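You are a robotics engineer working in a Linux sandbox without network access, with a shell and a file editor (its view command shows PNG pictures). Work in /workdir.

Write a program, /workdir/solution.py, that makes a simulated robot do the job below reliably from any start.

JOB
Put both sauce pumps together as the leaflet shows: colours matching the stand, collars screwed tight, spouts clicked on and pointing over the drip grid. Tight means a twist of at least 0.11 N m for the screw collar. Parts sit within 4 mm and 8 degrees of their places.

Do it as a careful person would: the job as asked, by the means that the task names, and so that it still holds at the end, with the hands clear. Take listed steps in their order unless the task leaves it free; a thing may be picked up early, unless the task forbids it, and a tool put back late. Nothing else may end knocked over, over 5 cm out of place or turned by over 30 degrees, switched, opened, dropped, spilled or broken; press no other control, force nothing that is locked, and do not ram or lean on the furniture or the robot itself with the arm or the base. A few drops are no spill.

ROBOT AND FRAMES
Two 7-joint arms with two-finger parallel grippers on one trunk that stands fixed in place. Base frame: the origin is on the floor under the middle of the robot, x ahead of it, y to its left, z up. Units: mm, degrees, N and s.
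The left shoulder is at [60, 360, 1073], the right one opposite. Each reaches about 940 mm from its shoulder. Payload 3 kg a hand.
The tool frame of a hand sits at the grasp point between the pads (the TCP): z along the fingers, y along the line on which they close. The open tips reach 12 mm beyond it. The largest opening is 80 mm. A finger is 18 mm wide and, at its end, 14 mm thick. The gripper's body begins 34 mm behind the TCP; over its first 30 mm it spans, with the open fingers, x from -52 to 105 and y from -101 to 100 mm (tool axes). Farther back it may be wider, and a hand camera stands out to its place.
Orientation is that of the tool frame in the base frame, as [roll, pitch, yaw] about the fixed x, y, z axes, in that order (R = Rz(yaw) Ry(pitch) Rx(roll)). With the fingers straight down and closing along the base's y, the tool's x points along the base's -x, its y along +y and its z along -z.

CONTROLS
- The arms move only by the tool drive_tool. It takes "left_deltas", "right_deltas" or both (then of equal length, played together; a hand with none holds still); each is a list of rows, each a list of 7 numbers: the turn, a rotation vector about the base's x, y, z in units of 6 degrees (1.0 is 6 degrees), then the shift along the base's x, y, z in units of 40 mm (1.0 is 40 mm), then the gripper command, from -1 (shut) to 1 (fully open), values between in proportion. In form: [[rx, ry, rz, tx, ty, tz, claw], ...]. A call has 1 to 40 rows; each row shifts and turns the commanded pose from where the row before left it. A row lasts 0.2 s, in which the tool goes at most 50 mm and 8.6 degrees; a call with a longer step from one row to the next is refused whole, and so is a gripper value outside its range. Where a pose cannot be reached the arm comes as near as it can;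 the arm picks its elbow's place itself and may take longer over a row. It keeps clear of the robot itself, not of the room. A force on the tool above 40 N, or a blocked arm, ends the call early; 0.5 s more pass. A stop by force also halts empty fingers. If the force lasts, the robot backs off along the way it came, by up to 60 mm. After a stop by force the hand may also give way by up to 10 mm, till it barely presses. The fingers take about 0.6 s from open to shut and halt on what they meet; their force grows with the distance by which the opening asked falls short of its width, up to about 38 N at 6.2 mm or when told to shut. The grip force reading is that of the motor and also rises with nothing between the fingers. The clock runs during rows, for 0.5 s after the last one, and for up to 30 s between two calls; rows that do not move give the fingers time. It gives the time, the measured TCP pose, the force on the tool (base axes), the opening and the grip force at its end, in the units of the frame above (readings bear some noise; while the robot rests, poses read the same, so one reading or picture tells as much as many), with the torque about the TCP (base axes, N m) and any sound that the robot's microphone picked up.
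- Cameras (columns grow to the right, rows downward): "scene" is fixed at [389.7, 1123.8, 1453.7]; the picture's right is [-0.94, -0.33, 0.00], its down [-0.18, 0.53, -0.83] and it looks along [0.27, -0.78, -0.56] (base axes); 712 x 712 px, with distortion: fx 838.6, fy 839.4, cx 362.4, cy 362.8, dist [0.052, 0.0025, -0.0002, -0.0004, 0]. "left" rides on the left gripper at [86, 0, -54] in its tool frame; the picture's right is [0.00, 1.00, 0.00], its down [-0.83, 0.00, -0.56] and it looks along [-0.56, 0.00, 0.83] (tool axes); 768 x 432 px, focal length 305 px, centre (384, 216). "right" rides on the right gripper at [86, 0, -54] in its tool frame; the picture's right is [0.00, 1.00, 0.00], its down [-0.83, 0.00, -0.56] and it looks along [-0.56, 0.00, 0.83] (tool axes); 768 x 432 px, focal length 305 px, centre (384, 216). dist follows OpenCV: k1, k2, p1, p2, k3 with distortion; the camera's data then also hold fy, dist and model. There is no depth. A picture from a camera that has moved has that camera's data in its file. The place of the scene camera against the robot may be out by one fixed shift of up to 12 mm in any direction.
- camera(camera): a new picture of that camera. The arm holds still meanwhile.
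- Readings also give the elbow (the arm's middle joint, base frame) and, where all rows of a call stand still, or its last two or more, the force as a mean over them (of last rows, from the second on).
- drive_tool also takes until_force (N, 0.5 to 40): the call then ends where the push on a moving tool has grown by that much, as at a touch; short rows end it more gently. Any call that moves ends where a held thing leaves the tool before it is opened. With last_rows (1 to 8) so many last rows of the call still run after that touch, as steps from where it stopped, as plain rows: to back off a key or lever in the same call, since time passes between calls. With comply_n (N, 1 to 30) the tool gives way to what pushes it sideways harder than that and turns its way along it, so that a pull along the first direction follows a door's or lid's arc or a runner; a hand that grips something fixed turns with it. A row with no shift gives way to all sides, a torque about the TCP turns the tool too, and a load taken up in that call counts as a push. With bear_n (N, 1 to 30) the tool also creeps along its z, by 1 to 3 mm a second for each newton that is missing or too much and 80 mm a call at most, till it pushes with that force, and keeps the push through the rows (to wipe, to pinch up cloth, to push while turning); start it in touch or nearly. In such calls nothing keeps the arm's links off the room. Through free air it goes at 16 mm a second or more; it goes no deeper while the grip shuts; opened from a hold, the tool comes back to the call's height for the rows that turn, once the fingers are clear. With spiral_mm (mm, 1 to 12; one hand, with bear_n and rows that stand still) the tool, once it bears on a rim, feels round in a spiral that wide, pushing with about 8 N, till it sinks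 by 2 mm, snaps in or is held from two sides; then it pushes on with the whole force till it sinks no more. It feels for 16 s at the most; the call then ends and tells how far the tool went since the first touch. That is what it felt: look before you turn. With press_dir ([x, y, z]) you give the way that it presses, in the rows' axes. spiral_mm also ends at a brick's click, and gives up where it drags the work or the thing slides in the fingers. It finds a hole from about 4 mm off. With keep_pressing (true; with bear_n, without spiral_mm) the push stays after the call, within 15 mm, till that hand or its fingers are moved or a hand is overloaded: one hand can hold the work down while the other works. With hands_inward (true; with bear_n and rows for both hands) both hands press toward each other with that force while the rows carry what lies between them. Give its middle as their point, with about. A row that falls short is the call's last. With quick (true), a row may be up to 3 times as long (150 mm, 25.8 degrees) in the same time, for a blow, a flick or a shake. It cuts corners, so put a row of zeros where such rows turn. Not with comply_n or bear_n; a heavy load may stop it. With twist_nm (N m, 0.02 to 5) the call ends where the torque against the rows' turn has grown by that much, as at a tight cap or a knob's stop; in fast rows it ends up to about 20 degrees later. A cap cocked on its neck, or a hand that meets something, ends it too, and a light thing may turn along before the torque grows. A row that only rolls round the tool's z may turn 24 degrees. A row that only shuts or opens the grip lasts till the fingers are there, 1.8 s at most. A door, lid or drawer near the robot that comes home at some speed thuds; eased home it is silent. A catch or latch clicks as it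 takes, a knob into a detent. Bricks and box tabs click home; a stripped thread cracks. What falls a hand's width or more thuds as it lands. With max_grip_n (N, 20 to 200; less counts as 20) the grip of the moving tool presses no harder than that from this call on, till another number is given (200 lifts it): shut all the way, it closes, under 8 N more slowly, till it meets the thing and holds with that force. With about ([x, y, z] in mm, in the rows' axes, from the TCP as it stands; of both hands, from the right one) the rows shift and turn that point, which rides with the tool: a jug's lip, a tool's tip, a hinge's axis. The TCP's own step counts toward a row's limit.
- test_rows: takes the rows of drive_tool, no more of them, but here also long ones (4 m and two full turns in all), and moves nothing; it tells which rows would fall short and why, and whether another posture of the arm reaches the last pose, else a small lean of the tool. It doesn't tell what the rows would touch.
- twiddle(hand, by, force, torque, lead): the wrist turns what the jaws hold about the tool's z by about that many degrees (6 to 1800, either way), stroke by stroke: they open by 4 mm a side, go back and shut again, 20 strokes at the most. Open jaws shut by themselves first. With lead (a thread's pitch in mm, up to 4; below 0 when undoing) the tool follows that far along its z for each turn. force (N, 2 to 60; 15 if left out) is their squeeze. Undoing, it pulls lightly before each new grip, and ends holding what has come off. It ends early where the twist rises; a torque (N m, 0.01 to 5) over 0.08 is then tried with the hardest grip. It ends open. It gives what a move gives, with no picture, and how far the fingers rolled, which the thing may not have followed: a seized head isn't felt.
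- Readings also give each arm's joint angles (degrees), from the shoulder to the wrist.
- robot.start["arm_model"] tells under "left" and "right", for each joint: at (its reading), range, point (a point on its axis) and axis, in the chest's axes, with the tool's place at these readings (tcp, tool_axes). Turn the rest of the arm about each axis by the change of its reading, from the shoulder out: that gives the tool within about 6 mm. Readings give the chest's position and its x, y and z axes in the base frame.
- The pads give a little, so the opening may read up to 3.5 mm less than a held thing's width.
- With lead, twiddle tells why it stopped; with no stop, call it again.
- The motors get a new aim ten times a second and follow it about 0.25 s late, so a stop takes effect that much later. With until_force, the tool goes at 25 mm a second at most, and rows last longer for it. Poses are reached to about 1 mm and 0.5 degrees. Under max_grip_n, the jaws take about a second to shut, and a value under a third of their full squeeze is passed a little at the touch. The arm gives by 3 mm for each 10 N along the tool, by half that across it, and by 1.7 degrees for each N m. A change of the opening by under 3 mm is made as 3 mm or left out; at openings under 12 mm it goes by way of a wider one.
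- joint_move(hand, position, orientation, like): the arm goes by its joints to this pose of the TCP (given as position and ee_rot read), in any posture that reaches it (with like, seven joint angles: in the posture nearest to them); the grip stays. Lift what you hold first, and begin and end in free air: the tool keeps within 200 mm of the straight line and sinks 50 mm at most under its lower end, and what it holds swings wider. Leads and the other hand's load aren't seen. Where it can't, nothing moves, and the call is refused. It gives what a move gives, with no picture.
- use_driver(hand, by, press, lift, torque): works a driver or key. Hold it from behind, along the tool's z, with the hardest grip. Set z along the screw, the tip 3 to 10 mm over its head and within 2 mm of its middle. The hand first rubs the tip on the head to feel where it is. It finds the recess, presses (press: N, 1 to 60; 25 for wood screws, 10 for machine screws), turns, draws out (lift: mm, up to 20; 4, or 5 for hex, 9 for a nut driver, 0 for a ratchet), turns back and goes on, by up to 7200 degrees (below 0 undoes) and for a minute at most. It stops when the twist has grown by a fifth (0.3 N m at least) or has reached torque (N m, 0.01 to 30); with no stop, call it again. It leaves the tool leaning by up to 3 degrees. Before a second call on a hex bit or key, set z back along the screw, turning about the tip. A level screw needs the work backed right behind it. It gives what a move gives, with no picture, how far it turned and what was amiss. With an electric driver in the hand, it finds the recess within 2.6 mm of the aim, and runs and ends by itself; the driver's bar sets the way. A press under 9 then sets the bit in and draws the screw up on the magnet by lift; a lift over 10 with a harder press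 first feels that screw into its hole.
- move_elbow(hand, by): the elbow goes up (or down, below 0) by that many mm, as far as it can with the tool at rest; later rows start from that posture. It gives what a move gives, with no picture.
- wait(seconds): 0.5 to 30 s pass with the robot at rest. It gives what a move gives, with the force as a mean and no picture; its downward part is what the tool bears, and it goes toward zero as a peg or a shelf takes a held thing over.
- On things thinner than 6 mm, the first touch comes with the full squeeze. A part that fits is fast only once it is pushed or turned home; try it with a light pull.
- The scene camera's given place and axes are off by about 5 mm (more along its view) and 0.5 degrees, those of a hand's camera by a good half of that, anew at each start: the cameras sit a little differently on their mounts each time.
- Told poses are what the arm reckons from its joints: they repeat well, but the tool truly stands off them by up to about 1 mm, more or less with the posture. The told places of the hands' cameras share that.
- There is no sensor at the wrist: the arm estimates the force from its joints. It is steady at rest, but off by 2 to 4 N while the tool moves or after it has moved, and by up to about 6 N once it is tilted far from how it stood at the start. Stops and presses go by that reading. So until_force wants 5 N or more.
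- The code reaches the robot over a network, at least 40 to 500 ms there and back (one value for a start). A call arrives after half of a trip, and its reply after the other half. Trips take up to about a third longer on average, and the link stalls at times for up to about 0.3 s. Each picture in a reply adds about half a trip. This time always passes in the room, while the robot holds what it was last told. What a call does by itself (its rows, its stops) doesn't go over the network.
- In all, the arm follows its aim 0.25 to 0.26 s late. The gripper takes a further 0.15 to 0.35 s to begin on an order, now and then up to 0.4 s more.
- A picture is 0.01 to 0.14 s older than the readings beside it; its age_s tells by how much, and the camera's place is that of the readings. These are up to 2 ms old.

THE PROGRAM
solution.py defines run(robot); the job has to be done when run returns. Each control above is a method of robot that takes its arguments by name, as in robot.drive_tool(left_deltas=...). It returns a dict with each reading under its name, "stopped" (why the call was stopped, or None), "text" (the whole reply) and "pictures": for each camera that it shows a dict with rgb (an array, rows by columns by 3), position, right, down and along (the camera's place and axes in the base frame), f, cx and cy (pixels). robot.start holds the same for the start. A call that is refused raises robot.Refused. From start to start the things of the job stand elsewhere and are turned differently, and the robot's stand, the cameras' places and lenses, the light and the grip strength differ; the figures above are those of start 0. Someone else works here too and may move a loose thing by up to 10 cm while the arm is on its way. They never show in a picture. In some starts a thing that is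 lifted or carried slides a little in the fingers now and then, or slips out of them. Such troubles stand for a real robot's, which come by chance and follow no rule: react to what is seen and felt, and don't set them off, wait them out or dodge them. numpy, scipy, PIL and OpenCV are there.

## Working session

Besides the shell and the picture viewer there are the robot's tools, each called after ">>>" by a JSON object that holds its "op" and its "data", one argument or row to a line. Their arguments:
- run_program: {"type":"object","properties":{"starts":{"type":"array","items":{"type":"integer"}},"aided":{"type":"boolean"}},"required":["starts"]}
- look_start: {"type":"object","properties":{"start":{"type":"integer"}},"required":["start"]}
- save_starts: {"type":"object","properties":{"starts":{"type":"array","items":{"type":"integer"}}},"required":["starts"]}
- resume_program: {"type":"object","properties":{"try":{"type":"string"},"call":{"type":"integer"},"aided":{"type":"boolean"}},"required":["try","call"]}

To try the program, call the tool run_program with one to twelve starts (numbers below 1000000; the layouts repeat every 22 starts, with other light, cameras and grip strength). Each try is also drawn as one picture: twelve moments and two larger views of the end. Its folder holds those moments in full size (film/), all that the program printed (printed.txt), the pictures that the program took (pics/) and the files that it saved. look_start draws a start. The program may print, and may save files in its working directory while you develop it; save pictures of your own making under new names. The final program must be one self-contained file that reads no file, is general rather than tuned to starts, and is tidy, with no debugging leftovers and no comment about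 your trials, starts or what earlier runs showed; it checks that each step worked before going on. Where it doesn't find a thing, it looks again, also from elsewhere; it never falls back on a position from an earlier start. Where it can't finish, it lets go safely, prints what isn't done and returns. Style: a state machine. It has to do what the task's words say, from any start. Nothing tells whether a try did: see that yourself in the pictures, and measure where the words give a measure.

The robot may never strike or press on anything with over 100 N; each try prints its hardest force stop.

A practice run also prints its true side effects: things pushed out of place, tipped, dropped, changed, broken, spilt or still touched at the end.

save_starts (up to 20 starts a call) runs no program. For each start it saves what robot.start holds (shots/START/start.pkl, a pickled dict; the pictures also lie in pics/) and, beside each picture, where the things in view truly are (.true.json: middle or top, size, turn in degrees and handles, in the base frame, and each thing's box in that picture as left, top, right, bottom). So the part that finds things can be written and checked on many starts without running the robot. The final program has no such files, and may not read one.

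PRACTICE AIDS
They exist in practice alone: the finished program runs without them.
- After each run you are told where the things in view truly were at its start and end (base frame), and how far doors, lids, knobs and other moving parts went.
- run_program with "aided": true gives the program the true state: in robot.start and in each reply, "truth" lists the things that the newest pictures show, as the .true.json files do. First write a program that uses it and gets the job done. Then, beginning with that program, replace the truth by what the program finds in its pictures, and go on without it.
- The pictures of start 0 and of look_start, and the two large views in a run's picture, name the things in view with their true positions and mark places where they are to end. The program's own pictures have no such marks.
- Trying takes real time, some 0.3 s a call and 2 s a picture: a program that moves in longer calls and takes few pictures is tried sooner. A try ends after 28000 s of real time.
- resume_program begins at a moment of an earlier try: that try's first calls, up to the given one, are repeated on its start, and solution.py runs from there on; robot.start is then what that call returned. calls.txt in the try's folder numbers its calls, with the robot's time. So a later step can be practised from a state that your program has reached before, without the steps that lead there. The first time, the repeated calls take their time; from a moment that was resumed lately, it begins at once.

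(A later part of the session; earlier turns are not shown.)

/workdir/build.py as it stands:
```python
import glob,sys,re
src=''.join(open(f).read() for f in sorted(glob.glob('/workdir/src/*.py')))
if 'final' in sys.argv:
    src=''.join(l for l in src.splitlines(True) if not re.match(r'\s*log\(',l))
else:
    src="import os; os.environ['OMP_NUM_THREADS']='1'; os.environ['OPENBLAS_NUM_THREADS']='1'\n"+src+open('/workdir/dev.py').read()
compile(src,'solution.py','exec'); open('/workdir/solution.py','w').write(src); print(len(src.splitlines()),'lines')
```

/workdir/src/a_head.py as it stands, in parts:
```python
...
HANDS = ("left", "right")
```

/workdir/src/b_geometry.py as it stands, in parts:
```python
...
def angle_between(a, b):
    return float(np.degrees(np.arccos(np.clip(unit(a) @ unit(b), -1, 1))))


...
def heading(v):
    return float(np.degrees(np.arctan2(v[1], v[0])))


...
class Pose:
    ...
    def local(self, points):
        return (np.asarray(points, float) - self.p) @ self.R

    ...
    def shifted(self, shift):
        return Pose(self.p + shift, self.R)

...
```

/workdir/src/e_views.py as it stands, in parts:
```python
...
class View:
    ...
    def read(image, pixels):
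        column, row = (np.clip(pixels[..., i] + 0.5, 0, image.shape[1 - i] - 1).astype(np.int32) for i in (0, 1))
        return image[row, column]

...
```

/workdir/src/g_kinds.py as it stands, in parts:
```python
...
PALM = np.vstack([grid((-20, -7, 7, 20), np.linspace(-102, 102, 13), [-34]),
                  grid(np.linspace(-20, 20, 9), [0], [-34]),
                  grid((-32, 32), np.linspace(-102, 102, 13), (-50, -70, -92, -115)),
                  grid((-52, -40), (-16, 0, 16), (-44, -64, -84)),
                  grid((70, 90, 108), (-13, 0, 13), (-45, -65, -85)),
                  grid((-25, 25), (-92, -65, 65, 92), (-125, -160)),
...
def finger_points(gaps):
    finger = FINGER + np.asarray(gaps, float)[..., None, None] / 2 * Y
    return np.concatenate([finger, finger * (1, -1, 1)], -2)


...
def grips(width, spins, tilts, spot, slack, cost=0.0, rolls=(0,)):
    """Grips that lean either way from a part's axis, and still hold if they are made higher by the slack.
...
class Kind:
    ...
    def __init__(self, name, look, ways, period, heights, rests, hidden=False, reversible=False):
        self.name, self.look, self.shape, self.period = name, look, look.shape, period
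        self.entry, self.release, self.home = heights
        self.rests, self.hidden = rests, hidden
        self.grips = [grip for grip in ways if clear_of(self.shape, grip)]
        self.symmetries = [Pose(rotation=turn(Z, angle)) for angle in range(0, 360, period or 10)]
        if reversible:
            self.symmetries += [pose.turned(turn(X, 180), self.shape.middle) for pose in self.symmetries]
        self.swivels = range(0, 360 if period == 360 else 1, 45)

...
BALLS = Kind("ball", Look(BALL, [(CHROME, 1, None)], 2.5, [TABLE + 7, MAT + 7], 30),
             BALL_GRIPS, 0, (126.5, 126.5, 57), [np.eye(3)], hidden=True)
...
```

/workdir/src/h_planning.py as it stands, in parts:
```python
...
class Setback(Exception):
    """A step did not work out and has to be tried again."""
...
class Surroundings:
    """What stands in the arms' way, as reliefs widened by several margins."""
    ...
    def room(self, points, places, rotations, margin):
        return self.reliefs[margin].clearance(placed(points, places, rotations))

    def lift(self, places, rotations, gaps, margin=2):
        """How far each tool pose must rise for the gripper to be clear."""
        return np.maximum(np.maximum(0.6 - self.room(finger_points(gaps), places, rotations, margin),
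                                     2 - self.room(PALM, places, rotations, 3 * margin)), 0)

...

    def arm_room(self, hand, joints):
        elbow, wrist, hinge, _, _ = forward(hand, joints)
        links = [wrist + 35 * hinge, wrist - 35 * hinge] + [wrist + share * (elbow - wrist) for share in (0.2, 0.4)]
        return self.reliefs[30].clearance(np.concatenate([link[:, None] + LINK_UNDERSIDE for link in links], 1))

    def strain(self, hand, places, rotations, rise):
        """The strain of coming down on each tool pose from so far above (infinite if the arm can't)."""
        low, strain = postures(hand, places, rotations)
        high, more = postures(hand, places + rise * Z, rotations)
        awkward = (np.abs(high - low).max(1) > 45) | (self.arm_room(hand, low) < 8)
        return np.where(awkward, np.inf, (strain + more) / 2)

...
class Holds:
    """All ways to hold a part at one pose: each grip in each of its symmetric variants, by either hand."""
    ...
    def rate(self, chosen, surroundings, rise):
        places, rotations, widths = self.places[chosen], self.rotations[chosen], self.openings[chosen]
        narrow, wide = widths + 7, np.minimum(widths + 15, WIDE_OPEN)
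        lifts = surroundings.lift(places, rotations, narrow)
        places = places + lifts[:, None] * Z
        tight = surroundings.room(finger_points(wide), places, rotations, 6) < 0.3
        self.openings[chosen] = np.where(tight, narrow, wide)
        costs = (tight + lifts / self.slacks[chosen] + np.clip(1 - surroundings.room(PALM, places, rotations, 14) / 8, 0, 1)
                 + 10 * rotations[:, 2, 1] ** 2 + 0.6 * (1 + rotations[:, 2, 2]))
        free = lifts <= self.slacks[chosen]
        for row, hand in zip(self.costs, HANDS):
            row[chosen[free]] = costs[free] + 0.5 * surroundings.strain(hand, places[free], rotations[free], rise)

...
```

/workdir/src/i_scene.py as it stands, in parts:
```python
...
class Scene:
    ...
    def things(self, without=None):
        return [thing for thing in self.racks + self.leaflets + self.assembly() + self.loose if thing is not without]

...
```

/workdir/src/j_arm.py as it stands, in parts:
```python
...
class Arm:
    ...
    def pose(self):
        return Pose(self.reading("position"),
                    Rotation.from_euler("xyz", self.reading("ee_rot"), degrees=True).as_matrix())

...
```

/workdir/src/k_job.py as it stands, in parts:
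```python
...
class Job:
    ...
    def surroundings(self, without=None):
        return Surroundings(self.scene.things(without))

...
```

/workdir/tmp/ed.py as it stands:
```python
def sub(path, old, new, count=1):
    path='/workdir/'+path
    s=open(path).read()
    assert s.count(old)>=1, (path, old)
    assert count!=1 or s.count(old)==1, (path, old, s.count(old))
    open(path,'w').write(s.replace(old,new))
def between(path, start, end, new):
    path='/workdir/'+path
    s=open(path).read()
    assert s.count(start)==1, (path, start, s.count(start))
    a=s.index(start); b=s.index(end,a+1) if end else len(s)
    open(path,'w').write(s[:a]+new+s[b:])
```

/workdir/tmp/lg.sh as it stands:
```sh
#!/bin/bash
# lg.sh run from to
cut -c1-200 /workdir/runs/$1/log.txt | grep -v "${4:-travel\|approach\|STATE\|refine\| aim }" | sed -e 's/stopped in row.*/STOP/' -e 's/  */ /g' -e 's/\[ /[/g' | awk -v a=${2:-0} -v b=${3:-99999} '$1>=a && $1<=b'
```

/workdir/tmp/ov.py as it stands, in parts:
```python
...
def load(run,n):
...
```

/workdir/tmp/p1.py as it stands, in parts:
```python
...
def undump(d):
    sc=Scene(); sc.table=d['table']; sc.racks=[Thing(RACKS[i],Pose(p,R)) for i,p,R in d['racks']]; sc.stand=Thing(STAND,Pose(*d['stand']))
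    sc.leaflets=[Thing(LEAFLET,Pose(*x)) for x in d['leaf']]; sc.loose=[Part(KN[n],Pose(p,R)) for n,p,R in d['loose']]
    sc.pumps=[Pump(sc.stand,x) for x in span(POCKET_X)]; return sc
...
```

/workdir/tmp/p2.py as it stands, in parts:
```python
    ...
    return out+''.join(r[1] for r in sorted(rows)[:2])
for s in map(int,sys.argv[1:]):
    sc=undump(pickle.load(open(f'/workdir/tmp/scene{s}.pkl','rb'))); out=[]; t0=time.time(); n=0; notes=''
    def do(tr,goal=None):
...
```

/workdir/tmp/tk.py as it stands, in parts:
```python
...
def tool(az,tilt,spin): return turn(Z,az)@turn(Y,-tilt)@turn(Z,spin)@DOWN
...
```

```bash
cd /workdir && cat > tmp/c7.py <<'EOF'
exec(open('/workdir/tmp/p2.py').read().split("\nfor s in map")[0])
for s in (10,17):
    sc=undump(pickle.load(open(f'/workdir/tmp/scene{s}.pkl','rb')))
    part=min((p for p in sc.loose if p.kind is BALLS),key=lambda p:np.linalg.norm(p.middle-sc.stand.middle))
    print(s,sc.stand.pose.p,heading(sc.stand.pose.R[:,0]),part.middle,sc.stand.pose.local(part.middle),[r.pose.local(part.middle) for r in sc.racks],[(t.kind.name,t.middle) for t in sc.loose if np.linalg.norm(t.middle-part.middle)<150])
    kind=part.kind; su=Surroundings(sc.things(part)); H=Holds(kind,kind.grips,part.pose,su)
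    w=np.repeat([g.width for g in kind.grips],H.variants); lf=.6-su.room(finger_points(w+7),H.places,H.rotations,2); rm=2-su.room(PALM,H.places,H.rotations,6); sl=H.slacks
    ok=np.maximum(lf,rm)-sl
    for i in np.argsort(ok)[:8]:
        g=kind.grips[i//H.variants]
        print(' ',g.pose.p,'lean',round(angle_between(-H.rotations[i][:,2],Z)),'toward',round(heading(H.rotations[i][:,2])),'cam',round(heading(H.rotations[i][:,0])),lf[i].round(1),rm[i].round(1),sl[i].round(1),[su.strain(h,H.places[i:i+1],H.rotations[i:i+1],120) for h in HANDS])
EOF
python tmp/c7.py; python - <<'EOF'
import json,glob
for s in (10,17):
    for f in glob.glob(f'/workdir/shots/{s}/pics/*scene*.true.json'):
        d=json.load(open(f)); d=d if isinstance(d,list) else d.get('things',d)
        print([ {k:v for k,v in t.items() if k in('name','centre','middle','turn','yaw')} for t in d if 'ball' in t['name'] or 'stand' in t['name']])
EOF
```

```text
10 [759.5 216.6 740. ] -6.8584696014388005 [737.  303.5 747. ] [-32.7  83.6   7. ] [array([-31.2, 414.4,   7. ]), array([  -7.7, -225.1,    7. ])] [('ball', array([737. , 303.5, 747. ]))]
  [ 5.5  0.  14.6] lean 12 toward -90 cam -90 -0.0 -0.0 0.7 [array([0.]), array([inf])]
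  [ 5.5  0.  14.6] lean 12 toward -100 cam -100 -0.0 -0.0 0.7 [array([0.]), array([inf])]
  [-5.5  0.  14.6] lean 12 toward -90 cam 90 -0.0 -0.0 0.7 [array([0.]), array([inf])]
  [-5.5  0.  14.6] lean 12 toward -100 cam 80 -0.0 -0.0 0.7 [array([0.]), array([inf])]
  [-5.5  0.  13.7] lean 5 toward -90 cam 90 -0.0 2.6 2.1 [array([0.]), array([inf])]
  [-5.5  0.  13.7] lean 5 toward -100 cam 80 -0.0 2.6 2.1 [array([0.]), array([inf])]
  [ 5.5  0.  13.7] lean 5 toward -90 cam -90 -0.0 2.6 2.1 [array([0.]), array([inf])]
  [ 5.5  0.  13.7] lean 5 toward -100 cam -100 -0.0 2.6 2.1 [array([0.]), array([inf])]
17 [744.3 154.9 740. ] -51.85850831579172 [798.  48. 747.] [117.3 -23.8   7. ] [array([  62.7, -401.6,    7. ]), array([ 40.4, 194. ,   7. ])] [('spring', array([771.8, -68.7, 765. ])), ('ball', array([798.,  48., 747.]))]
  [-5.5  0.  14.6] lean 12 toward 120 cam 120 -0.0 -0.0 3.0 [array([inf]), array([inf])]
  [-5.5  0.  14.6] lean 12 toward 130 cam 130 -0.0 -0.0 3.0 [array([inf]), array([inf])]
  [ 5.5  0.  15.3] lean 20 toward 130 cam -50 -0.0 -10.7 3.0 [array([inf]), array([inf])]
  [ 5.5  0.  14.6] lean 12 toward 130 cam -50 -0.0 -0.0 3.0 [array([inf]), array([inf])]
  [ 5.5  0.  14.6] lean 12 toward 120 cam -60 -0.0 -0.0 3.0 [array([inf]), array([inf])]
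  [-5.5  0.  15.3] lean 20 toward 130 cam 130 -0.0 -21.3 3.0 [array([inf]), array([inf])]
  [-5.5  0.  15.3] lean 20 toward 120 cam 120 -0.0 -21.3 3.0 [array([inf]), array([inf])]
  [ 0.   0.  13.7] lean 5 toward 120 cam -60 -0.0 -9.1 2.6 [array([inf]), array([inf])]
[{'name': 'pump stand', 'centre': [760.0, 217.0, 765.0], 'yaw': -7.0}, {'name': 'valve ball', 'centre': [737.0, 304.0, 747.0], 'yaw': -111.0}, {'name': 'valve ball', 'centre': [705.0, 45.0, 747.0], 'yaw': -155.0}]
[{'name': 'pump stand', 'centre': [744.0, 154.0, 765.0], 'yaw': -52.0}, {'name': 'valve ball', 'centre': [590.0, 394.0, 755.0], 'yaw': -151.0}, {'name': 'valve ball', 'centre': [798.0, 47.0, 747.0], 'yaw': 110.0}]
```

```bash
cd /workdir && python - <<'EOF'
exec(open('tmp/ed.py').read())
f='src/h_planning.py'
between(f,'''    def lift(self''','''    def arm_room''','''    def lift(self, places, rotations, gaps, slacks):
        """How far each tool pose must rise for the gripper to be clear, and where the slack leaves it no margin."""
        roomy, bare = (np.maximum(0.6 - self.room(finger_points(gaps), places, rotations, fingers),
                                  2 - self.room(PALM, places, rotations, palm)) for fingers, palm in ((2, 6), (0, 2)))
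        return np.maximum(np.where(roomy > slacks, bare, roomy), 0), roomy > slacks

    def lifted(self, tool, gap, slack):
        (lift,), _ = self.lift(tool.p[None], tool.R[None], gap, slack)
        if lift > slack + 1:
            raise Setback("there is no room for the planned grip")
        return tool.shifted(lift * Z)

''')
sub(f,"lifts = surroundings.lift(places, rotations, narrow)","lifts, cramped = surroundings.lift(places, rotations, narrow, self.slacks[chosen])")
sub(f,'''        costs = (tight + lifts / self.slacks[chosen] + np.clip(1 - surroundings.room(PALM, places, rotations, 14) / 8, 0, 1)
''','''        costs = (tight + 10 * cramped + lifts / self.slacks[chosen]
                 + np.clip(1 - surroundings.room(PALM, places, rotations, 14) / 8, 0, 1)
''')
sub('src/g_kinds.py','period or 10','period or 5')
EOF
python tmp/p2.py 17 10 5 6 & python tmp/p2.py 16 11 15 3; wait
```

```text
16 *bar:L17>17 jar:L66>75 jar:R10>10,L0>0 bar:L6>2,L43>30 17 19s 
17 *bal:L5>5(18) jar:L47>52 bar:L16>16,L58>15 16 19s 
10 *bal:L12>12 jar:R30t>30,L0>0 spr:R0>0,L0>0 17 20s 
11 plu:L44>41(8),R49>45 15 21s 
15 jar:R20>20,L0>0 bar:L2>2,L58>15 spo:L30>60 16 20s 
5 jar:L55>68 bar:L19>19,L43>30 bar:R32>32,L58>15 plu:R13>11,L49>45 16 25s 
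3 jar:R39>45,L0>0 bar:L17>17,L58>15 bar:L22>60 16 26s 
6 jar:R26>20,L0>0 bar:L15>10,L28>45 bar:L47t>47t(15),L2>75 17 29s 
```

```bash
cd /workdir && python build.py && ls steps.txt drops.txt 2>&1
```

```text
2220 lines
ls: cannot access 'steps.txt': No such file or directory
ls: cannot access 'drops.txt': No such file or directory
```

>>> {"op": "run_program", "data": {
  "starts": [11,13,15,16,17,20,21,22,34,36,41],
  "aided": true
}}

```text
start 11: the program ran to its end; ended at 1011 s after 546 calls; force stops 0; side effects: none; picture: runs/022_start11/film.png
truly, at the start (base frame, mm): pump stand middle [753.0, 199.0, 765.0], turned -162.0 degrees; sesame oil jar middle [855.0, 674.0, 793.0], turned 44.0 degrees; pump barrel middle [881.0, 377.0, 793.0], turned 121.0 degrees; valve ball middle [754.0, 336.0, 747.0], turned 51.0 degrees; pump spring middle [632.0, 507.0, 765.0], turned -15.0 degrees; pump plunger middle [622.0, 461.0, 779.0], turned -169.0 degrees; soy sauce jar middle [826.0, -95.0, 793.0], turned 125.0 degrees; pump barrel middle [818.0, -268.0, 793.0], turned -17.0 degrees; valve ball middle [624.0, 33.0, 755.0], turned -41.0 degrees; pump spring middle [770.0, -15.0, 765.0], turned -26.0 degrees; pump plunger middle [746.0, 92.0, 747.0], turned -69.0 degrees; screw collar middle [719.0, 563.0, 757.0], turned 95.0 degrees; sesame oil spout middle [599.0, 610.0, 753.0], turned 68.0 degrees; screw collar middle [624.0, -39.0, 757.0], turned 81.0 degrees; soy sauce spout middle [687.0, -217.0, 759.0], turned 74.0 degrees; pump rack middle [758.0, -95.0, 782.0], turned -90.0 degrees
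truly, at the end (base frame, mm): pump stand middle [753.0, 199.0, 765.0], turned -162.0 degrees; sesame oil jar middle [804.0, 193.0, 793.0], turned 17.0 degrees; pump barrel middle [803.0, 192.0, 813.0], turned 17.0 degrees; pump plunger middle [804.0, 193.0, 876.0], turned 148.0 degrees; soy sauce jar middle [715.0, 167.0, 793.0], turned -163.0 degrees; pump barrel middle [714.0, 167.0, 813.0], turned 17.0 degrees; pump plunger middle [714.0, 168.0, 876.0], turned -172.0 degrees; screw collar middle [714.0, 167.0, 861.0], turned 73.0 degrees; sesame oil spout middle [804.0, 221.0, 908.0], turned -176.0 degrees; screw collar middle [803.0, 192.0, 861.0], turned 108.0 degrees; soy sauce spout middle [707.0, 195.0, 908.0], turned -164.0 degrees
Setback: the sesame oil jar is no longer where it was
Setback: the barrel slipped out of the fingers
Both pumps are put together.

start 13: the program ran to its end; ended at 1077 s after 600 calls; force stops 0; side effects: none; picture: runs/022_start13/film.png
truly, at the start (base frame, mm): pump stand middle [747.0, 220.0, 765.0], turned -179.0 degrees; sesame oil jar middle [929.0, 626.0, 793.0], turned 110.0 degrees; pump barrel middle [841.0, 375.0, 767.0], turned -7.0 degrees; valve ball middle [663.0, 490.0, 755.0], turned -141.0 degrees; pump spring middle [657.0, 443.0, 765.0], turned 112.0 degrees; pump plunger middle [585.0, 368.0, 771.0], turned 148.0 degrees; soy sauce jar middle [855.0, -242.0, 793.0], turned -132.0 degrees; pump barrel middle [869.0, -120.0, 767.0], turned 161.0 degrees; valve ball middle [760.0, -240.0, 755.0], turned -162.0 degrees; pump spring middle [726.0, -179.0, 765.0], turned 16.0 degrees; pump plunger middle [726.0, -21.0, 779.0], turned -100.0 degrees; screw collar middle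 [731.0, 648.0, 757.0], turned -103.0 degrees; sesame oil spout middle [643.0, 633.0, 759.0], turned -92.0 degrees; screw collar middle [667.0, 29.0, 757.0], turned 26.0 degrees; soy sauce spout middle [616.0, -220.0, 753.0], turned 45.0 degrees; pump rack middle [767.0, 512.0, 782.0], turned -92.0 degrees
truly, at the end (base frame, mm): pump stand middle [747.0, 220.0, 765.0], turned -179.0 degrees; sesame oil jar middle [795.0, 200.0, 793.0], turned 1.0 degrees; pump barrel middle [701.0, 199.0, 813.0], turned -1.0 degrees; pump plunger middle [794.0, 201.0, 876.0], turned -109.0 degrees; soy sauce jar middle [702.0, 200.0, 793.0], turned -1.0 degrees; pump barrel middle [795.0, 200.0, 813.0], turned -179.0 degrees; pump plunger middle [700.0, 200.0, 876.0], turned -141.0 degrees; screw collar middle [795.0, 200.0, 861.0], turned -152.0 degrees; sesame oil spout middle [793.0, 228.0, 908.0], turned 179.0 degrees; screw collar middle [701.0, 199.0, 861.0], turned -24.0 degrees; soy sauce spout middle [699.0, 228.0, 908.0], turned -179.0 degrees
Setback: the soy sauce jar slipped out of the fingers
Setback: the barrel slipped out of the fingers
Both pumps are put together.

start 15: the program ran to its end; ended at 1026 s after 572 calls; force stops 0; side effects: none; picture: runs/022_start15/film.png
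truly, at the start (base frame, mm): pump stand middle [712.0, 214.0, 765.0], turned 12.0 degrees; sesame oil jar middle [863.0, 568.0, 793.0], turned -92.0 degrees; pump barrel middle [826.0, 418.0, 767.0], turned -60.0 degrees; valve ball middle [776.0, 568.0, 755.0], turned -151.0 degrees; pump spring middle [741.0, 607.0, 765.0], turned 44.0 degrees; pump plunger middle [717.0, 527.0, 779.0], turned -4.0 degrees; soy sauce jar middle [843.0, -101.0, 793.0], turned -78.0 degrees; pump barrel middle [873.0, 11.0, 767.0], turned 138.0 degrees; valve ball middle [610.0, -111.0, 755.0], turned -79.0 degrees; pump spring middle [794.0, -183.0, 765.0], turned 94.0 degrees; pump plunger middle [586.0, 15.0, 771.0], turned -120.0 degrees; screw collar middle [755.0, 669.0, 755.0], turned 145.0 degrees; sesame oil spout middle [634.0, 684.0, 750.0], turned 164.0 degrees; screw collar middle [667.0, -159.0, 757.0], turned 133.0 degrees; soy sauce spout middle [708.0, -244.0, 759.0], turned 34.0 degrees; pump rack middle [775.0, -94.0, 782.0], turned -91.0 degrees
truly, at the end (base frame, mm): pump stand middle [712.0, 214.0, 765.0], turned 12.0 degrees; sesame oil jar middle [663.0, 225.0, 793.0], turned 11.0 degrees; pump barrel middle [754.0, 245.0, 813.0], turned 12.0 degrees; pump plunger middle [754.0, 244.0, 876.0], turned 90.0 degrees; soy sauce jar middle [754.0, 244.0, 793.0], turned 12.0 degrees; pump barrel middle [663.0, 225.0, 813.0], turned -169.0 degrees; pump plunger middle [661.0, 224.0, 876.0], turned -91.0 degrees; screw collar middle [754.0, 245.0, 861.0], turned -55.0 degrees; sesame oil spout middle [661.0, 197.0, 908.0], turned 1.0 degrees; screw collar middle [663.0, 225.0, 861.0], turned 0.0 degrees; soy sauce spout middle [760.0, 216.0, 907.0],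 turned 12.0 degrees
Setback: the left arm was stopped on its way
Setback: the sesame oil spout slipped out of the fingers
Both pumps are put together.

start 16: the program ran to its end; ended at 1044 s after 628 calls; force stops 0; side effects: none; picture: runs/022_start16/film.png
truly, at the start (base frame, mm): pump stand middle [750.0, 224.0, 765.0], turned 49.0 degrees; sesame oil jar middle [935.0, 593.0, 792.0], turned 67.0 degrees; pump barrel middle [827.0, 388.0, 767.0], turned -3.0 degrees; valve ball middle [651.0, 567.0, 755.0], turned 127.0 degrees; pump spring middle [571.0, 573.0, 748.0], turned 89.0 degrees; pump plunger middle [708.0, 387.0, 779.0], turned 7.0 degrees; soy sauce jar middle [838.0, -166.0, 793.0], turned -62.0 degrees; pump barrel middle [808.0, 43.0, 764.0], turned 95.0 degrees; valve ball middle [737.0, 45.0, 755.0], turned -178.0 degrees; pump spring middle [579.0, 12.0, 757.0], turned -126.0 degrees; pump plunger middle [657.0, -234.0, 779.0], turned 114.0 degrees; screw collar middle [684.0, 508.0, 757.0], turned -144.0 degrees; sesame oil spout middle [794.0, 678.0, 752.0], turned 106.0 degrees; screw collar middle [708.0, -64.0, 757.0], turned -83.0 degrees; soy sauce spout middle [612.0, -80.0, 759.0], turned 65.0 degrees; pump rack middle [758.0, -95.0, 782.0], turned -90.0 degrees
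truly, at the end (base frame, mm): pump stand middle [750.0, 224.0, 765.0], turned 49.0 degrees; sesame oil jar middle [704.0, 202.0, 793.0], turned 47.0 degrees; pump barrel middle [703.0, 202.0, 813.0], turned -133.0 degrees; pump plunger middle [703.0, 201.0, 876.0], turned -148.0 degrees; soy sauce jar middle [767.0, 272.0, 793.0], turned 49.0 degrees; pump barrel middle [768.0, 272.0, 813.0], turned -131.0 degrees; pump plunger middle [768.0, 271.0, 876.0], turned -44.0 degrees; screw collar middle [703.0, 202.0, 861.0], turned -120.0 degrees; sesame oil spout middle [723.0, 182.0, 908.0], turned 48.0 degrees; screw collar middle [768.0, 272.0, 861.0], turned -10.0 degrees; soy sauce spout middle [787.0, 251.0, 908.0], turned 46.0 degrees
Setback: the sesame oil jar did not go in
Setback: the sesame oil jar did not go in
Setback: the sesame oil jar did not go in
Setback: the spring is no longer where it was
Setback: the soy sauce spout did not go in
Setback: the soy sauce spout did not go in
Both pumps are put together.

start 17: the program ran to its end; ended at 681 s after 314 calls; force stops 0; side effects: none; picture: runs/022_start17/film.png
truly, at the start (base frame, mm): pump stand middle [744.0, 154.0, 765.0], turned -52.0 degrees; sesame oil jar middle [952.0, 552.0, 790.0], turned 126.0 degrees; pump barrel middle [826.0, 445.0, 767.0], turned 71.0 degrees; valve ball middle [590.0, 394.0, 755.0], turned -151.0 degrees; pump spring middle [664.0, 316.0, 765.0], turned -172.0 degrees; pump plunger middle [716.0, 444.0, 779.0], turned -16.0 degrees; soy sauce jar middle [834.0, -214.0, 793.0], turned -75.0 degrees; pump barrel middle [844.0, -117.0, 804.0], turned -38.0 degrees; valve ball middle [798.0, 47.0, 747.0], turned 110.0 degrees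; pump spring middle [772.0, -68.0, 765.0], turned 110.0 degrees; pump plunger middle [593.0, 47.0, 747.0], turned 7.0 degrees; screw collar middle [662.0, 528.0, 757.0], turned 45.0 degrees; sesame oil spout middle [747.0, 579.0, 759.0], turned 53.0 degrees; screw collar middle [695.0, -111.0, 757.0], turned 74.0 degrees; soy sauce spout middle [605.0, -248.0, 765.0], turned 90.0 degrees; pump rack middle [758.0, -145.0, 782.0], turned -90.0 degrees
truly, at the end (base frame, mm): pump stand middle [744.0, 154.0, 765.0], turned -52.0 degrees; sesame oil jar middle [733.0, 203.0, 793.0], turned 128.0 degrees; pump barrel middle [826.0, 445.0, 767.0], turned 71.0 degrees; valve ball middle [590.0, 394.0, 755.0], turned -151.0 degrees; pump spring middle [664.0, 316.0, 765.0], turned -172.0 degrees; pump plunger middle [716.0, 444.0, 779.0], turned -16.0 degrees; soy sauce jar middle [834.0, -214.0, 793.0], turned -75.0 degrees; pump barrel middle [844.0, -117.0, 804.0], turned -38.0 degrees; valve ball middle [798.0, 47.0, 747.0], turned 110.0 degrees; pump spring middle [772.0, -68.0, 765.0], turned 110.0 degrees; pump plunger middle [593.0, 47.0, 747.0], turned 7.0 degrees; screw collar middle [662.0, 528.0, 757.0], turned 45.0 degrees; sesame oil spout middle [747.0, 579.0, 759.0], turned 53.0 degrees; screw collar middle [695.0, -111.0, 757.0], turned 74.0 degrees; soy sauce spout middle [605.0, -248.0, 765.0], turned 90.0 degrees
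Setback: the ball is no longer where it was
Setback: the ball is no longer where it was
Setback: the sesame oil jar did not go in
Setback: the ball is no longer where it was
Setback: the ball is no longer where it was
Setback: the ball is no longer where it was
Setback: the ball is no longer where it was
Setback: the ball is no longer where it was
Setback: the ball is no longer where it was
Setback: the ball is no longer where it was
Setback: the ball is no longer where it was
Setback: the ball is no longer where it was
Setback: the ball is no longer where it was
Setback: the ball is no longer where it was
Setback: the ball is no longer where it was
Setback: the ball is no longer where it was
Setback: the ball is no longer where it was
Setback: the ball is no longer where it was
Not done: soy sauce jar (soy sauce pump), barrel (sesame oil pump), barrel (soy sauce pump), ball (sesame oil pump), ball (soy sauce pump), spring (sesame oil pump), spring (soy sauce pump), plunger (sesame oil pump), plunger (soy sauce pump), collar (sesame oil pump), collar (soy sauce pump), sesame oil spout (sesame oil pump), soy sauce spout (soy sauce pump)

start 20: the program ran to its end; ended at 1055 s after 554 calls; force stops 0; side effects: none; picture: runs/022_start20/film.png
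truly, at the start (base frame, mm): pump stand middle [763.0, 206.0, 765.0], turned 14.0 degrees; sesame oil jar middle [917.0, 615.0, 793.0], turned -106.0 degrees; pump barrel middle [833.0, 372.0, 793.0], turned -83.0 degrees; valve ball middle [672.0, 673.0, 755.0], turned 147.0 degrees; pump spring middle [604.0, 515.0, 765.0], turned 71.0 degrees; pump plunger middle [671.0, 422.0, 779.0], turned -42.0 degrees; soy sauce jar middle [814.0, -169.0, 793.0], turned 145.0 degrees; pump barrel middle [886.0, 5.0, 766.0], turned 132.0 degrees; valve ball middle [645.0, -67.0, 755.0], turned -62.0 degrees; pump spring middle [597.0, -227.0, 765.0], turned -71.0 degrees; pump plunger middle [773.0, -74.0, 779.0], turned 137.0 degrees; screw collar middle [600.0, 394.0, 755.0], turned 161.0 degrees; sesame oil spout middle [786.0, 502.0, 759.0], turned 147.0 degrees; screw collar middle [662.0, -16.0, 757.0], turned -139.0 degrees; soy sauce spout middle [693.0, -232.0, 759.0], turned 83.0 degrees; pump rack middle [742.0, -109.0, 782.0], turned -87.0 degrees
truly, at the end (base frame, mm): pump stand middle [763.0, 206.0, 765.0], turned 14.0 degrees; sesame oil jar middle [713.0, 214.0, 793.0], turned 13.0 degrees; pump barrel middle [714.0, 215.0, 813.0], turned 13.0 degrees; pump plunger middle [714.0, 214.0, 876.0], turned 105.0 degrees; soy sauce jar middle [802.0, 237.0, 793.0], turned 13.0 degrees; pump barrel middle [802.0, 237.0, 813.0], turned 14.0 degrees; pump plunger middle [802.0, 236.0, 876.0], turned -161.0 degrees; screw collar middle [802.0, 237.0, 861.0], turned -46.0 degrees; sesame oil spout middle [721.0, 187.0, 907.0], turned 12.0 degrees; screw collar middle [714.0, 215.0, 861.0], turned -108.0 degrees; soy sauce spout middle [810.0, 209.0, 908.0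], turned 15.0 degrees
Setback: the collar is no longer where it was
Both pumps are put together.

start 21: the program ran to its end; ended at 1414 s after 774 calls; force stops 0; side effects: none; picture: runs/022_start21/film.png
truly, at the start (base frame, mm): pump stand middle [812.0, 205.0, 765.0], turned 95.0 degrees; sesame oil jar middle [811.0, 511.0, 793.0], turned -59.0 degrees; pump barrel middle [931.0, 383.0, 793.0], turned -175.0 degrees; valve ball middle [721.0, 562.0, 755.0], turned -49.0 degrees; pump spring middle [717.0, 637.0, 765.0], turned 55.0 degrees; pump plunger middle [695.0, 511.0, 779.0], turned 85.0 degrees; soy sauce jar middle [911.0, -274.0, 789.0], turned 166.0 degrees; pump barrel middle [866.0, -75.0, 770.0], turned -29.0 degrees; valve ball middle [702.0, 35.0, 755.0], turned -57.0 degrees; pump spring middle [656.0, -238.0, 765.0], turned 175.0 degrees; pump plunger middle [690.0, -211.0, 779.0], turned 98.0 degrees; screw collar middle [600.0, 451.0, 757.0], turned 25.0 degrees; sesame oil spout middle [690.0, 382.0, 759.0], turned -10.0 degrees; screw collar middle [641.0, -26.0, 757.0], turned 30.0 degrees; soy sauce spout middle [695.0, -93.0, 759.0], turned -93.0 degrees; pump rack middle [781.0, -97.0, 782.0], turned -89.0 degrees
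truly, at the end (base frame, mm): pump stand middle [812.0, 205.0, 765.0], turned 95.0 degrees; sesame oil jar middle [798.0, 156.0, 793.0], turned -85.0 degrees; pump barrel middle [798.0, 156.0, 813.0], turned 95.0 degrees; pump plunger middle [799.0, 155.0, 876.0], turned -140.0 degrees; soy sauce jar middle [787.0, 249.0, 793.0], turned -86.0 degrees; pump barrel middle [787.0, 250.0, 813.0], turned -86.0 degrees; pump plunger middle [788.0, 250.0, 876.0], turned -76.0 degrees; screw collar middle [798.0, 156.0, 861.0], turned 8.0 degrees; sesame oil spout middle [827.0, 156.0, 908.0], turned 95.0 degrees; screw collar middle [787.0, 250.0, 861.0], turned 130.0 degrees; soy sauce spout middle [817.0, 253.0, 907.0], turned 95.0 degrees
Setback: the sesame oil spout is not clearly seen in its place
Setback: the sesame oil spout is not clearly seen in its place
Setback: the sesame oil spout is not in its place
Setback: no sesame oil spout is to be found
Setback: no sesame oil spout is to be found
Setback: no sesame oil spout is to be found
Setback: no sesame oil spout is to be found
Not done: sesame oil spout (sesame oil pump)

start 22: the program ran to its end; ended at 1119 s after 643 calls; force stops 0; side effects: none; picture: runs/022_start22/film.png
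truly, at the start (base frame, mm): pump stand middle [677.0, 211.0, 765.0], turned 101.0 degrees; sesame oil jar middle [821.0, 635.0, 793.0], turned 16.0 degrees; pump barrel middle [946.0, 377.0, 793.0], turned -170.0 degrees; valve ball middle [736.0, 668.0, 755.0], turned -139.0 degrees; pump spring middle [613.0, 457.0, 765.0], turned -152.0 degrees; pump plunger middle [691.0, 356.0, 771.0], turned 12.0 degrees; soy sauce jar middle [805.0, -214.0, 793.0], turned 118.0 degrees; pump barrel middle [834.0, 16.0, 767.0], turned -149.0 degrees; valve ball middle [686.0, -29.0, 755.0], turned -99.0 degrees; pump spring middle [693.0, -74.0, 765.0], turned -87.0 degrees; pump plunger middle [715.0, -145.0, 779.0], turned -141.0 degrees; screw collar middle [669.0, 421.0, 757.0], turned 70.0 degrees; sesame oil spout middle [725.0, 564.0, 759.0], turned -44.0 degrees; screw collar middle [690.0, 34.0, 757.0], turned -37.0 degrees; soy sauce spout middle [673.0, -241.0, 759.0], turned 4.0 degrees; pump rack middle [764.0, 530.0, 782.0], turned -91.0 degrees
truly, at the end (base frame, mm): pump stand middle [677.0, 211.0, 765.0], turned 101.0 degrees; sesame oil jar middle [666.0, 162.0, 793.0], turned -82.0 degrees; pump barrel middle [666.0, 162.0, 813.0], turned -82.0 degrees; pump plunger middle [667.0, 162.0, 876.0], turned -44.0 degrees; soy sauce jar middle [649.0, 252.0, 793.0], turned 98.0 degrees; pump barrel middle [648.0, 252.0, 813.0], turned -80.0 degrees; pump plunger middle [650.0, 252.0, 876.0], turned 102.0 degrees; screw collar middle [666.0, 162.0, 861.0], turned 57.0 degrees; sesame oil spout middle [694.0, 168.0, 907.0], turned 102.0 degrees; screw collar middle [648.0, 252.0, 861.0], turned 137.0 degrees; soy sauce spout middle [678.0, 256.0, 907.0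], turned 100.0 degrees
Setback: the sesame oil jar slipped out of the fingers
Setback: the barrel was not gripped as planned
Setback: the sesame oil spout is no longer where it was
Both pumps are put together.

start 34: the program ran to its end; ended at 363 s after 199 calls; force stops 0; side effects: none; picture: runs/022_start34/film.png
truly, at the start (base frame, mm): pump stand middle [669.0, 202.0, 765.0], turned -108.0 degrees; sesame oil jar middle [846.0, 640.0, 793.0], turned 158.0 degrees; pump barrel middle [829.0, 349.0, 793.0], turned 97.0 degrees; valve ball middle [783.0, 414.0, 755.0], turned 140.0 degrees; pump spring middle [719.0, 509.0, 765.0], turned 104.0 degrees; pump plunger middle [619.0, 644.0, 779.0], turned -116.0 degrees; soy sauce jar middle [812.0, -271.0, 790.0], turned 147.0 degrees; pump barrel middle [805.0, -159.0, 767.0], turned -175.0 degrees; valve ball middle [743.0, 44.0, 755.0], turned 140.0 degrees; pump spring middle [613.0, -79.0, 765.0], turned 136.0 degrees; pump plunger middle [665.0, -160.0, 779.0], turned 50.0 degrees; screw collar middle [641.0, 600.0, 757.0], turned -1.0 degrees; sesame oil spout middle [737.0, 633.0, 759.0], turned 121.0 degrees; screw collar middle [649.0, -11.0, 757.0], turned 148.0 degrees; soy sauce spout middle [599.0, -190.0, 753.0], turned 102.0 degrees; pump rack middle [748.0, -98.0, 782.0], turned -87.0 degrees
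truly, at the end (base frame, mm): pump stand middle [669.0, 202.0, 765.0], turned -108.0 degrees; sesame oil jar middle [701.0, 239.0, 793.0], turned -110.0 degrees; pump barrel middle [824.0, 260.0, 763.0], turned -31.0 degrees; pump spring middle [719.0, 509.0, 765.0], turned 104.0 degrees; pump plunger middle [619.0, 644.0, 779.0], turned -116.0 degrees; soy sauce jar middle [674.0, 151.0, 793.0], turned -108.0 degrees; pump barrel middle [805.0, -159.0, 767.0], turned -175.0 degrees; valve ball middle [743.0, 44.0, 755.0], turned 140.0 degrees; pump spring middle [613.0, -79.0, 765.0], turned 136.0 degrees; pump plunger middle [665.0, -160.0, 779.0], turned 50.0 degrees; screw collar middle [641.0, 600.0, 757.0], turned -1.0 degrees; sesame oil spout middle [737.0, 633.0, 759.0], turned 121.0 degrees; screw collar middle [649.0, -11.0, 757.0], turned 148.0 degrees; soy sauce spout middle [599.0, -190.0, 753.0], turned 102.0 degrees; pump rack middle [767.0, 511.0, 782.0], turned -89.0 degrees; sauce pumps leaflet middle [1123.0, 244.0, 873.0], turned -79.0 degrees
Setback: the sesame oil jar did not go in
Setback: the sesame oil jar did not go in
Setback: the sesame oil jar did not go in
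Setback: the sesame oil jar did not go in
Setback: the sesame oil jar is no longer where it was
Setback: the left arm was stopped on its way
Setback: the barrel can't be put down there
Setback: the barrel can't be put down there
Setback: the barrel can't be put down there
Setback: the barrel can't be put down there
Setback: the barrel can't be put down there
Setback: the barrel can't be put down there
Setback: the barrel can't be put down there
Setback: the barrel can't be put down there
Setback: the barrel can't be put down there
Not done: barrel (sesame oil pump), barrel (soy sauce pump), ball (sesame oil pump), ball (soy sauce pump), spring (sesame oil pump), spring (soy sauce pump), plunger (sesame oil pump), plunger (soy sauce pump), collar (sesame oil pump), collar (soy sauce pump), sesame oil spout (sesame oil pump), soy sauce spout (soy sauce pump)

start 36: the program ran to its end; ended at 995 s after 519 calls; force stops 0; side effects: none; picture: runs/022_start36/film.png
truly, at the start (base frame, mm): pump stand middle [681.0, 203.0, 765.0], turned -74.0 degrees; sesame oil jar middle [937.0, 340.0, 785.0], turned -52.0 degrees; pump barrel middle [831.0, 675.0, 793.0], turned 117.0 degrees; valve ball middle [630.0, 599.0, 755.0], turned -56.0 degrees; pump spring middle [699.0, 550.0, 765.0], turned 144.0 degrees; pump plunger middle [681.0, 442.0, 779.0], turned -110.0 degrees; soy sauce jar middle [822.0, -287.0, 785.0], turned -93.0 degrees; pump barrel middle [817.0, 17.0, 767.0], turned 159.0 degrees; valve ball middle [666.0, -64.0, 755.0], turned 52.0 degrees; pump spring middle [719.0, -62.0, 765.0], turned 136.0 degrees; pump plunger middle [641.0, -209.0, 779.0], turned -173.0 degrees; screw collar middle [769.0, 366.0, 757.0],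 turned 3.0 degrees; sesame oil spout middle [613.0, 511.0, 759.0], turned 0.0 degrees; screw collar middle [583.0, -203.0, 755.0], turned -100.0 degrees; soy sauce spout middle [723.0, -235.0, 759.0], turned 78.0 degrees; pump rack middle [758.0, -95.0, 782.0], turned -90.0 degrees
truly, at the end (base frame, mm): pump stand middle [681.0, 203.0, 765.0], turned -74.0 degrees; sesame oil jar middle [689.0, 253.0, 793.0], turned 104.0 degrees; pump barrel middle [688.0, 252.0, 813.0], turned -76.0 degrees; pump plunger middle [688.0, 251.0, 876.0], turned 62.0 degrees; soy sauce jar middle [713.0, 165.0, 793.0], turned -75.0 degrees; pump barrel middle [713.0, 165.0, 813.0], turned 105.0 degrees; pump plunger middle [712.0, 165.0, 876.0], turned -132.0 degrees; screw collar middle [713.0, 165.0, 861.0], turned -156.0 degrees; sesame oil spout middle [662.0, 243.0, 908.0], turned -77.0 degrees; screw collar middle [688.0, 252.0, 861.0], turned 82.0 degrees; soy sauce spout middle [686.0, 160.0, 909.0], turned -75.0 degrees
Setback: the sesame oil jar did not go in
Setback: the sesame oil jar did not go in
Both pumps are put together.

start 41: the program ran to its end; ended at 865 s after 487 calls; force stops 0; side effects: none; picture: runs/022_start41/film.png
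truly, at the start (base frame, mm): pump stand middle [705.0, 218.0, 765.0], turned 115.0 degrees; sesame oil jar middle [842.0, 543.0, 793.0], turned 38.0 degrees; pump barrel middle [834.0, 686.0, 793.0], turned 33.0 degrees; valve ball middle [761.0, 647.0, 755.0], turned 35.0 degrees; pump spring middle [768.0, 476.0, 765.0], turned 21.0 degrees; pump plunger middle [612.0, 437.0, 779.0], turned -46.0 degrees; soy sauce jar middle [834.0, -273.0, 790.0], turned 56.0 degrees; pump barrel middle [817.0, -19.0, 767.0], turned -130.0 degrees; valve ball middle [610.0, -45.0, 755.0], turned 109.0 degrees; pump spring middle [645.0, 72.0, 748.0], turned -3.0 degrees; pump plunger middle [625.0, -135.0, 779.0], turned 5.0 degrees; screw collar middle [671.0, 476.0, 757.0], turned -88.0 degrees; sesame oil spout middle [674.0, 661.0, 759.0], turned 135.0 degrees; screw collar middle [680.0, -90.0, 757.0], turned -144.0 degrees; soy sauce spout middle [673.0, -231.0, 759.0], turned 5.0 degrees; pump rack middle [752.0, -96.0, 782.0], turned -91.0 degrees
truly, at the end (base frame, mm): pump stand middle [705.0, 218.0, 765.0], turned 115.0 degrees; sesame oil jar middle [707.0, 167.0, 793.0], turned -66.0 degrees; pump barrel middle [707.0, 167.0, 813.0], turned 114.0 degrees; pump plunger middle [670.0, 250.0, 876.0], turned 135.0 degrees; soy sauce jar middle [668.0, 251.0, 793.0], turned 114.0 degrees; pump barrel middle [669.0, 250.0, 813.0], turned -66.0 degrees; pump plunger middle [707.0, 168.0, 876.0], turned 38.0 degrees; screw collar middle [707.0, 167.0, 861.0], turned 70.0 degrees; sesame oil spout middle [732.0, 180.0, 908.0], turned 113.0 degrees; screw collar middle [669.0, 250.0, 861.0], turned 134.0 degrees; soy sauce spout middle [695.0, 259.0, 908.0],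 turned 112.0 degrees
Both pumps are put together.
```

```bash
cd /workdir && for s in 11 15; do echo == $s; tmp/lg.sh 022_start$s 880 9999 "travel\|approach\|refine\| aim \|track\|load\|->" | tail -22; done
```

```text
== 11
955 #503 STATE inspect sesame oil spout
960 #508 inspect sesame oil spout@[798.2 220.6 906.5] T3.0 err[-5.8 -0.4 -1.5] T4 0.59 [-2.6 -0.8 155.9] 1.93 <144> <145>
960 #508 STATE advance sesame oil spout
960 #508 STATE choose soy sauce spout
960 #508 plan soy sauce spout@[686.2 -218.8 759. ] T0.0 err[-0.8 -1.8 -0. ] T0 left 0.29 [0. 0. 16.7] 20.00 20.00 False 43.00 None
960 #508 STATE pick soy sauce spout
975 #516 closed 27.30 28
978 #519 STATE fit_part soy sauce spout
989 #529 inserted -2.13 [-0.9 0.3 6.4] None
992 #530 >> heard: snap
992 #530 pressed 27 [3.2 -1.4 -3.6] [-0.9 -0.5 5.5] 1 STOP
997 #534 STATE choose soy sauce spout
997 #534 STATE inspect soy sauce spout
1003 #539 inspect soy sauce spout@[707.5 194.8 906.9] T2.3 err[0.5 -0.2 -1.1] T3 0.90 [-0.2 -2.9 156.3] 0.95 <152> <153>
1003 #539 STATE advance soy sauce spout
1003 #539 STATE choose sesame oil spout
1003 #539 STATE inspect sesame oil spout
1008 #543 inspect sesame oil spout@[798.2 219.8 907.3] T3.0 err[-5.8 -1.2 -0.7] T4 0.55 [-2.9 0.1 156.5] 0.88 <154> <155>
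1008 #543 STATE advance sesame oil spout
1008 #543 STATE choose 
1008 #543 STATE finish 
1011 #544 cpu 86.12
== 15
969 #528 STATE advance sesame oil spout
969 #528 STATE choose soy sauce spout
969 #528 plan soy sauce spout@[706.9 -244.7 759. ] T0.0 err[-1.1 -0.7 -0. ] T0 left 0.79 [0. 0. 17.2] 30.00 30.00 False 43.00 None
969 #528 STATE pick soy sauce spout
982 #536 closed 26.40 28
986 #539 STATE fit_part soy sauce spout
986 #539 refused 3 [39.3 59.7 4.9 64.1 -9.3 26.6 -172.7] [10.6 26.6 -5.8 100.9 42.2 43.8 93. ]
986 #539 refused 2 [39.3 59.7 4.9 64.1 -9.3 26.6 -172.7] [25. 43.1 -0.5 82.5 16.4 35.2 -39.8]
1003 #551 inserted -1.65 [-2.2 1.1 3.7] None
1006 #552 >> heard: snap
1006 #552 pressed 27 [1.1 0.3 -1.3] [-1. 1.9 3.7] 1 STOP
1011 #556 STATE choose soy sauce spout
1011 #556 STATE inspect soy sauce spout
1017 #561 inspect soy sauce spout@[759.9 216.9 907.3] T2.8 err[-0.1 0.9 0.3] T3 0.84 [2.2 -1.9 156.4] 1.10 <151> <152>
1017 #561 STATE advance soy sauce spout
1017 #561 STATE choose sesame oil spout
1017 #561 STATE inspect sesame oil spout
1022 #565 inspect sesame oil spout@[665. 198.5 909.5] T2.9 err[4. 1.5 1.5] T2 0.59 [-2.2 0.3 157.7] 2.48 <153> <154>
1022 #565 STATE advance sesame oil spout
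1022 #565 STATE choose 
1022 #565 STATE finish 
1026 #566 cpu 84.34
```

```bash
cd /workdir && for s in 11 15; do echo == $s; awk '/STATE choose sesame oil spout/{f=1} /STATE advance sesame oil spout/{f=0} f' runs/022_start$s/log.txt | grep -v "travel\|approach\|STATE\|track" | cut -c1-170 | sed -e 's/stopped in row.*/STOP/' -e 's/  */ /g' -e 's/\[ /[/g' | head -34; done
```

```text
== 11
916 #476 plan sesame oil spout@[598.8 611.4 753.3] T3.3 err[-0.2 1.4 0.3] T3 left 0.57 [0. 0. 14.4] 0.00 3.31 False 43.00 None
920 #478 -> sesame oil spout@[599.5 610.9 753.3] T3.3 err[0.5 0.9 0.3] T3 0.85 0.54 <138>
922 #480 -> sesame oil spout@[599.4 611.2 754.2] T3.8 err[0.4 1.2 1.2] T3 0.83 0.47 <139>
928 #484 closed 27.30 28
928 #485 load sesame oil spout@[599.1 610.9 753.8] T3.8 err[0.1 0.9 0.8] T3 27.30 <140>
936 #489 load sesame oil spout@[797. 219.3 970.1] T0.1 err[-0. -0.7 1.1] T0 27.30 <141>
938 #491 load sesame oil spout@[795. 219.4 946.5] T0.4 err[-0. -0.6 0.5] T1 27.30 <142>
940 #493 load sesame oil spout@[795.5 218.6 929.4] T0.2 err[-0.5 -0.4 0.4] T0 27.30 <143>
944 #497 touch [802.8 193.9 918.1] [0.7 -1. 1.3]
946 #498 touch [803.8 193.6 917.9] [0.4 -1.1 1.5]
946 #498 inserted -0.23 [0.4 -1.1 1.5] STOP
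949 #499 >> heard: snap
949 #499 pressed 27 [0.9 0.1 -5.8] [-3.4 0.9 25.5] 1 None
960 #508 inspect sesame oil spout@[798.2 220.6 906.5] T3.0 err[-5.8 -0.4 -1.5] T4 0.59 [-2.6 -0.8 155.9] 1.93 <144> <145>
1008 #543 inspect sesame oil spout@[798.2 219.8 907.3] T3.0 err[-5.8 -1.2 -0.7] T4 0.55 [-2.9 0.1 156.5] 0.88 <154> <155>
== 15
883 #467 plan sesame oil spout@[633.6 685. 749.9] T90.1 err[-0.4 1. -0.1] T90 left 7.87 [7.9 1.3 3. ] 60.00 30.08 False 35.00 None
887 #469 -> sesame oil spout@[634. 682.7 749.8] T89.3 err[-0. -1.3 -0.2] T90 0.77 0.47 <130>
890 #471 -> sesame oil spout@[633.9 683.1 750.3] T89.8 err[-0.1 -0.9 0.3] T90 0.78 0.43 <131>
896 #475 closed 26.40 28
896 #476 load sesame oil spout@[633.4 683.4 750.2] T89.8 err[-0.6 -0.6 0.2] T90 26.40 <132>
904 #482 >> heard: thud
904 #482 SETBACK the left arm was stopped on its way
904 #482 SETBACK the sesame oil spout slipped out of the fingers
918 #491 found sesame oil spout@[639.5 532.1 758.9] T89.1 err[-0.5 1.1 0.9] T90 0.74 0.52
918 #491 plan sesame oil spout@[639.5 532.1 758.9] T89.1 err[-0.5 1.1 0.9] T90 left 3.02 [-7.9 1.3 3. ] 40.00 49.09 False 43.00 None
923 #493 -> sesame oil spout@[639.6 531.2 758.4] T91.0 err[-0.4 0.2 0.4] T90 0.75 0.47 <137>
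925 #495 -> sesame oil spout@[640. 531.3 757.8] T90.1 err[-0. 0.3 -0.2] T90 0.76 0.43 <138>
931 #499 closed 26.60 28
931 #500 load sesame oil spout@[639.5 531.3 757.6] T90.1 err[-0.5 0.3 -0.4] T90 26.60 <139>
937 #504 refused 3 [0. 21.6 -5.4 105.9 -53.4 67.3 -59.8] [34.3 6.9 -26.9 131.7 -55.9 4.4 65. ]
943 #508 load sesame oil spout@[667.4 197.5 968.1] T0.4 err[1.4 0.5 0.1] T1 26.40 <140>
945 #510 load sesame oil spout@[666.3 199. 946.5] T0.3 err[1.3 -0. 0.5] T0 26.40 <141>
947 #512 load sesame oil spout@[666.5 199. 928.3] T0.3 err[1.5 0. 0.3] T1 26.40 <142>
952 #516 touch [654.2 225.5 901.5] [0. 1.9 -0.3]
953 #517 touch [654.1 225.6 901.1] [0.2 1.7 0.9]
953 #517 inserted -0.13 [0.2 1.7 0.9] STOP
956 #518 >> heard: snap
956 #518 pressed 27 [-0.1 -0.1 -12.3] [-2.3 2.8 22.2] 1 None
969 #528 inspect sesame oil spout@[666.1 198.5 907.8] T1.7 err[5.1 1.5 -0.2] T2 0.60 [-1.4 -0. 156.8] 0.76 <143> <144>
1022 #565 inspect sesame oil spout@[665. 198.5 909.5] T2.9 err[4. 1.5 1.5] T2 0.59 [-2.2 0.3 157.7] 2.48 <153> <154>
```

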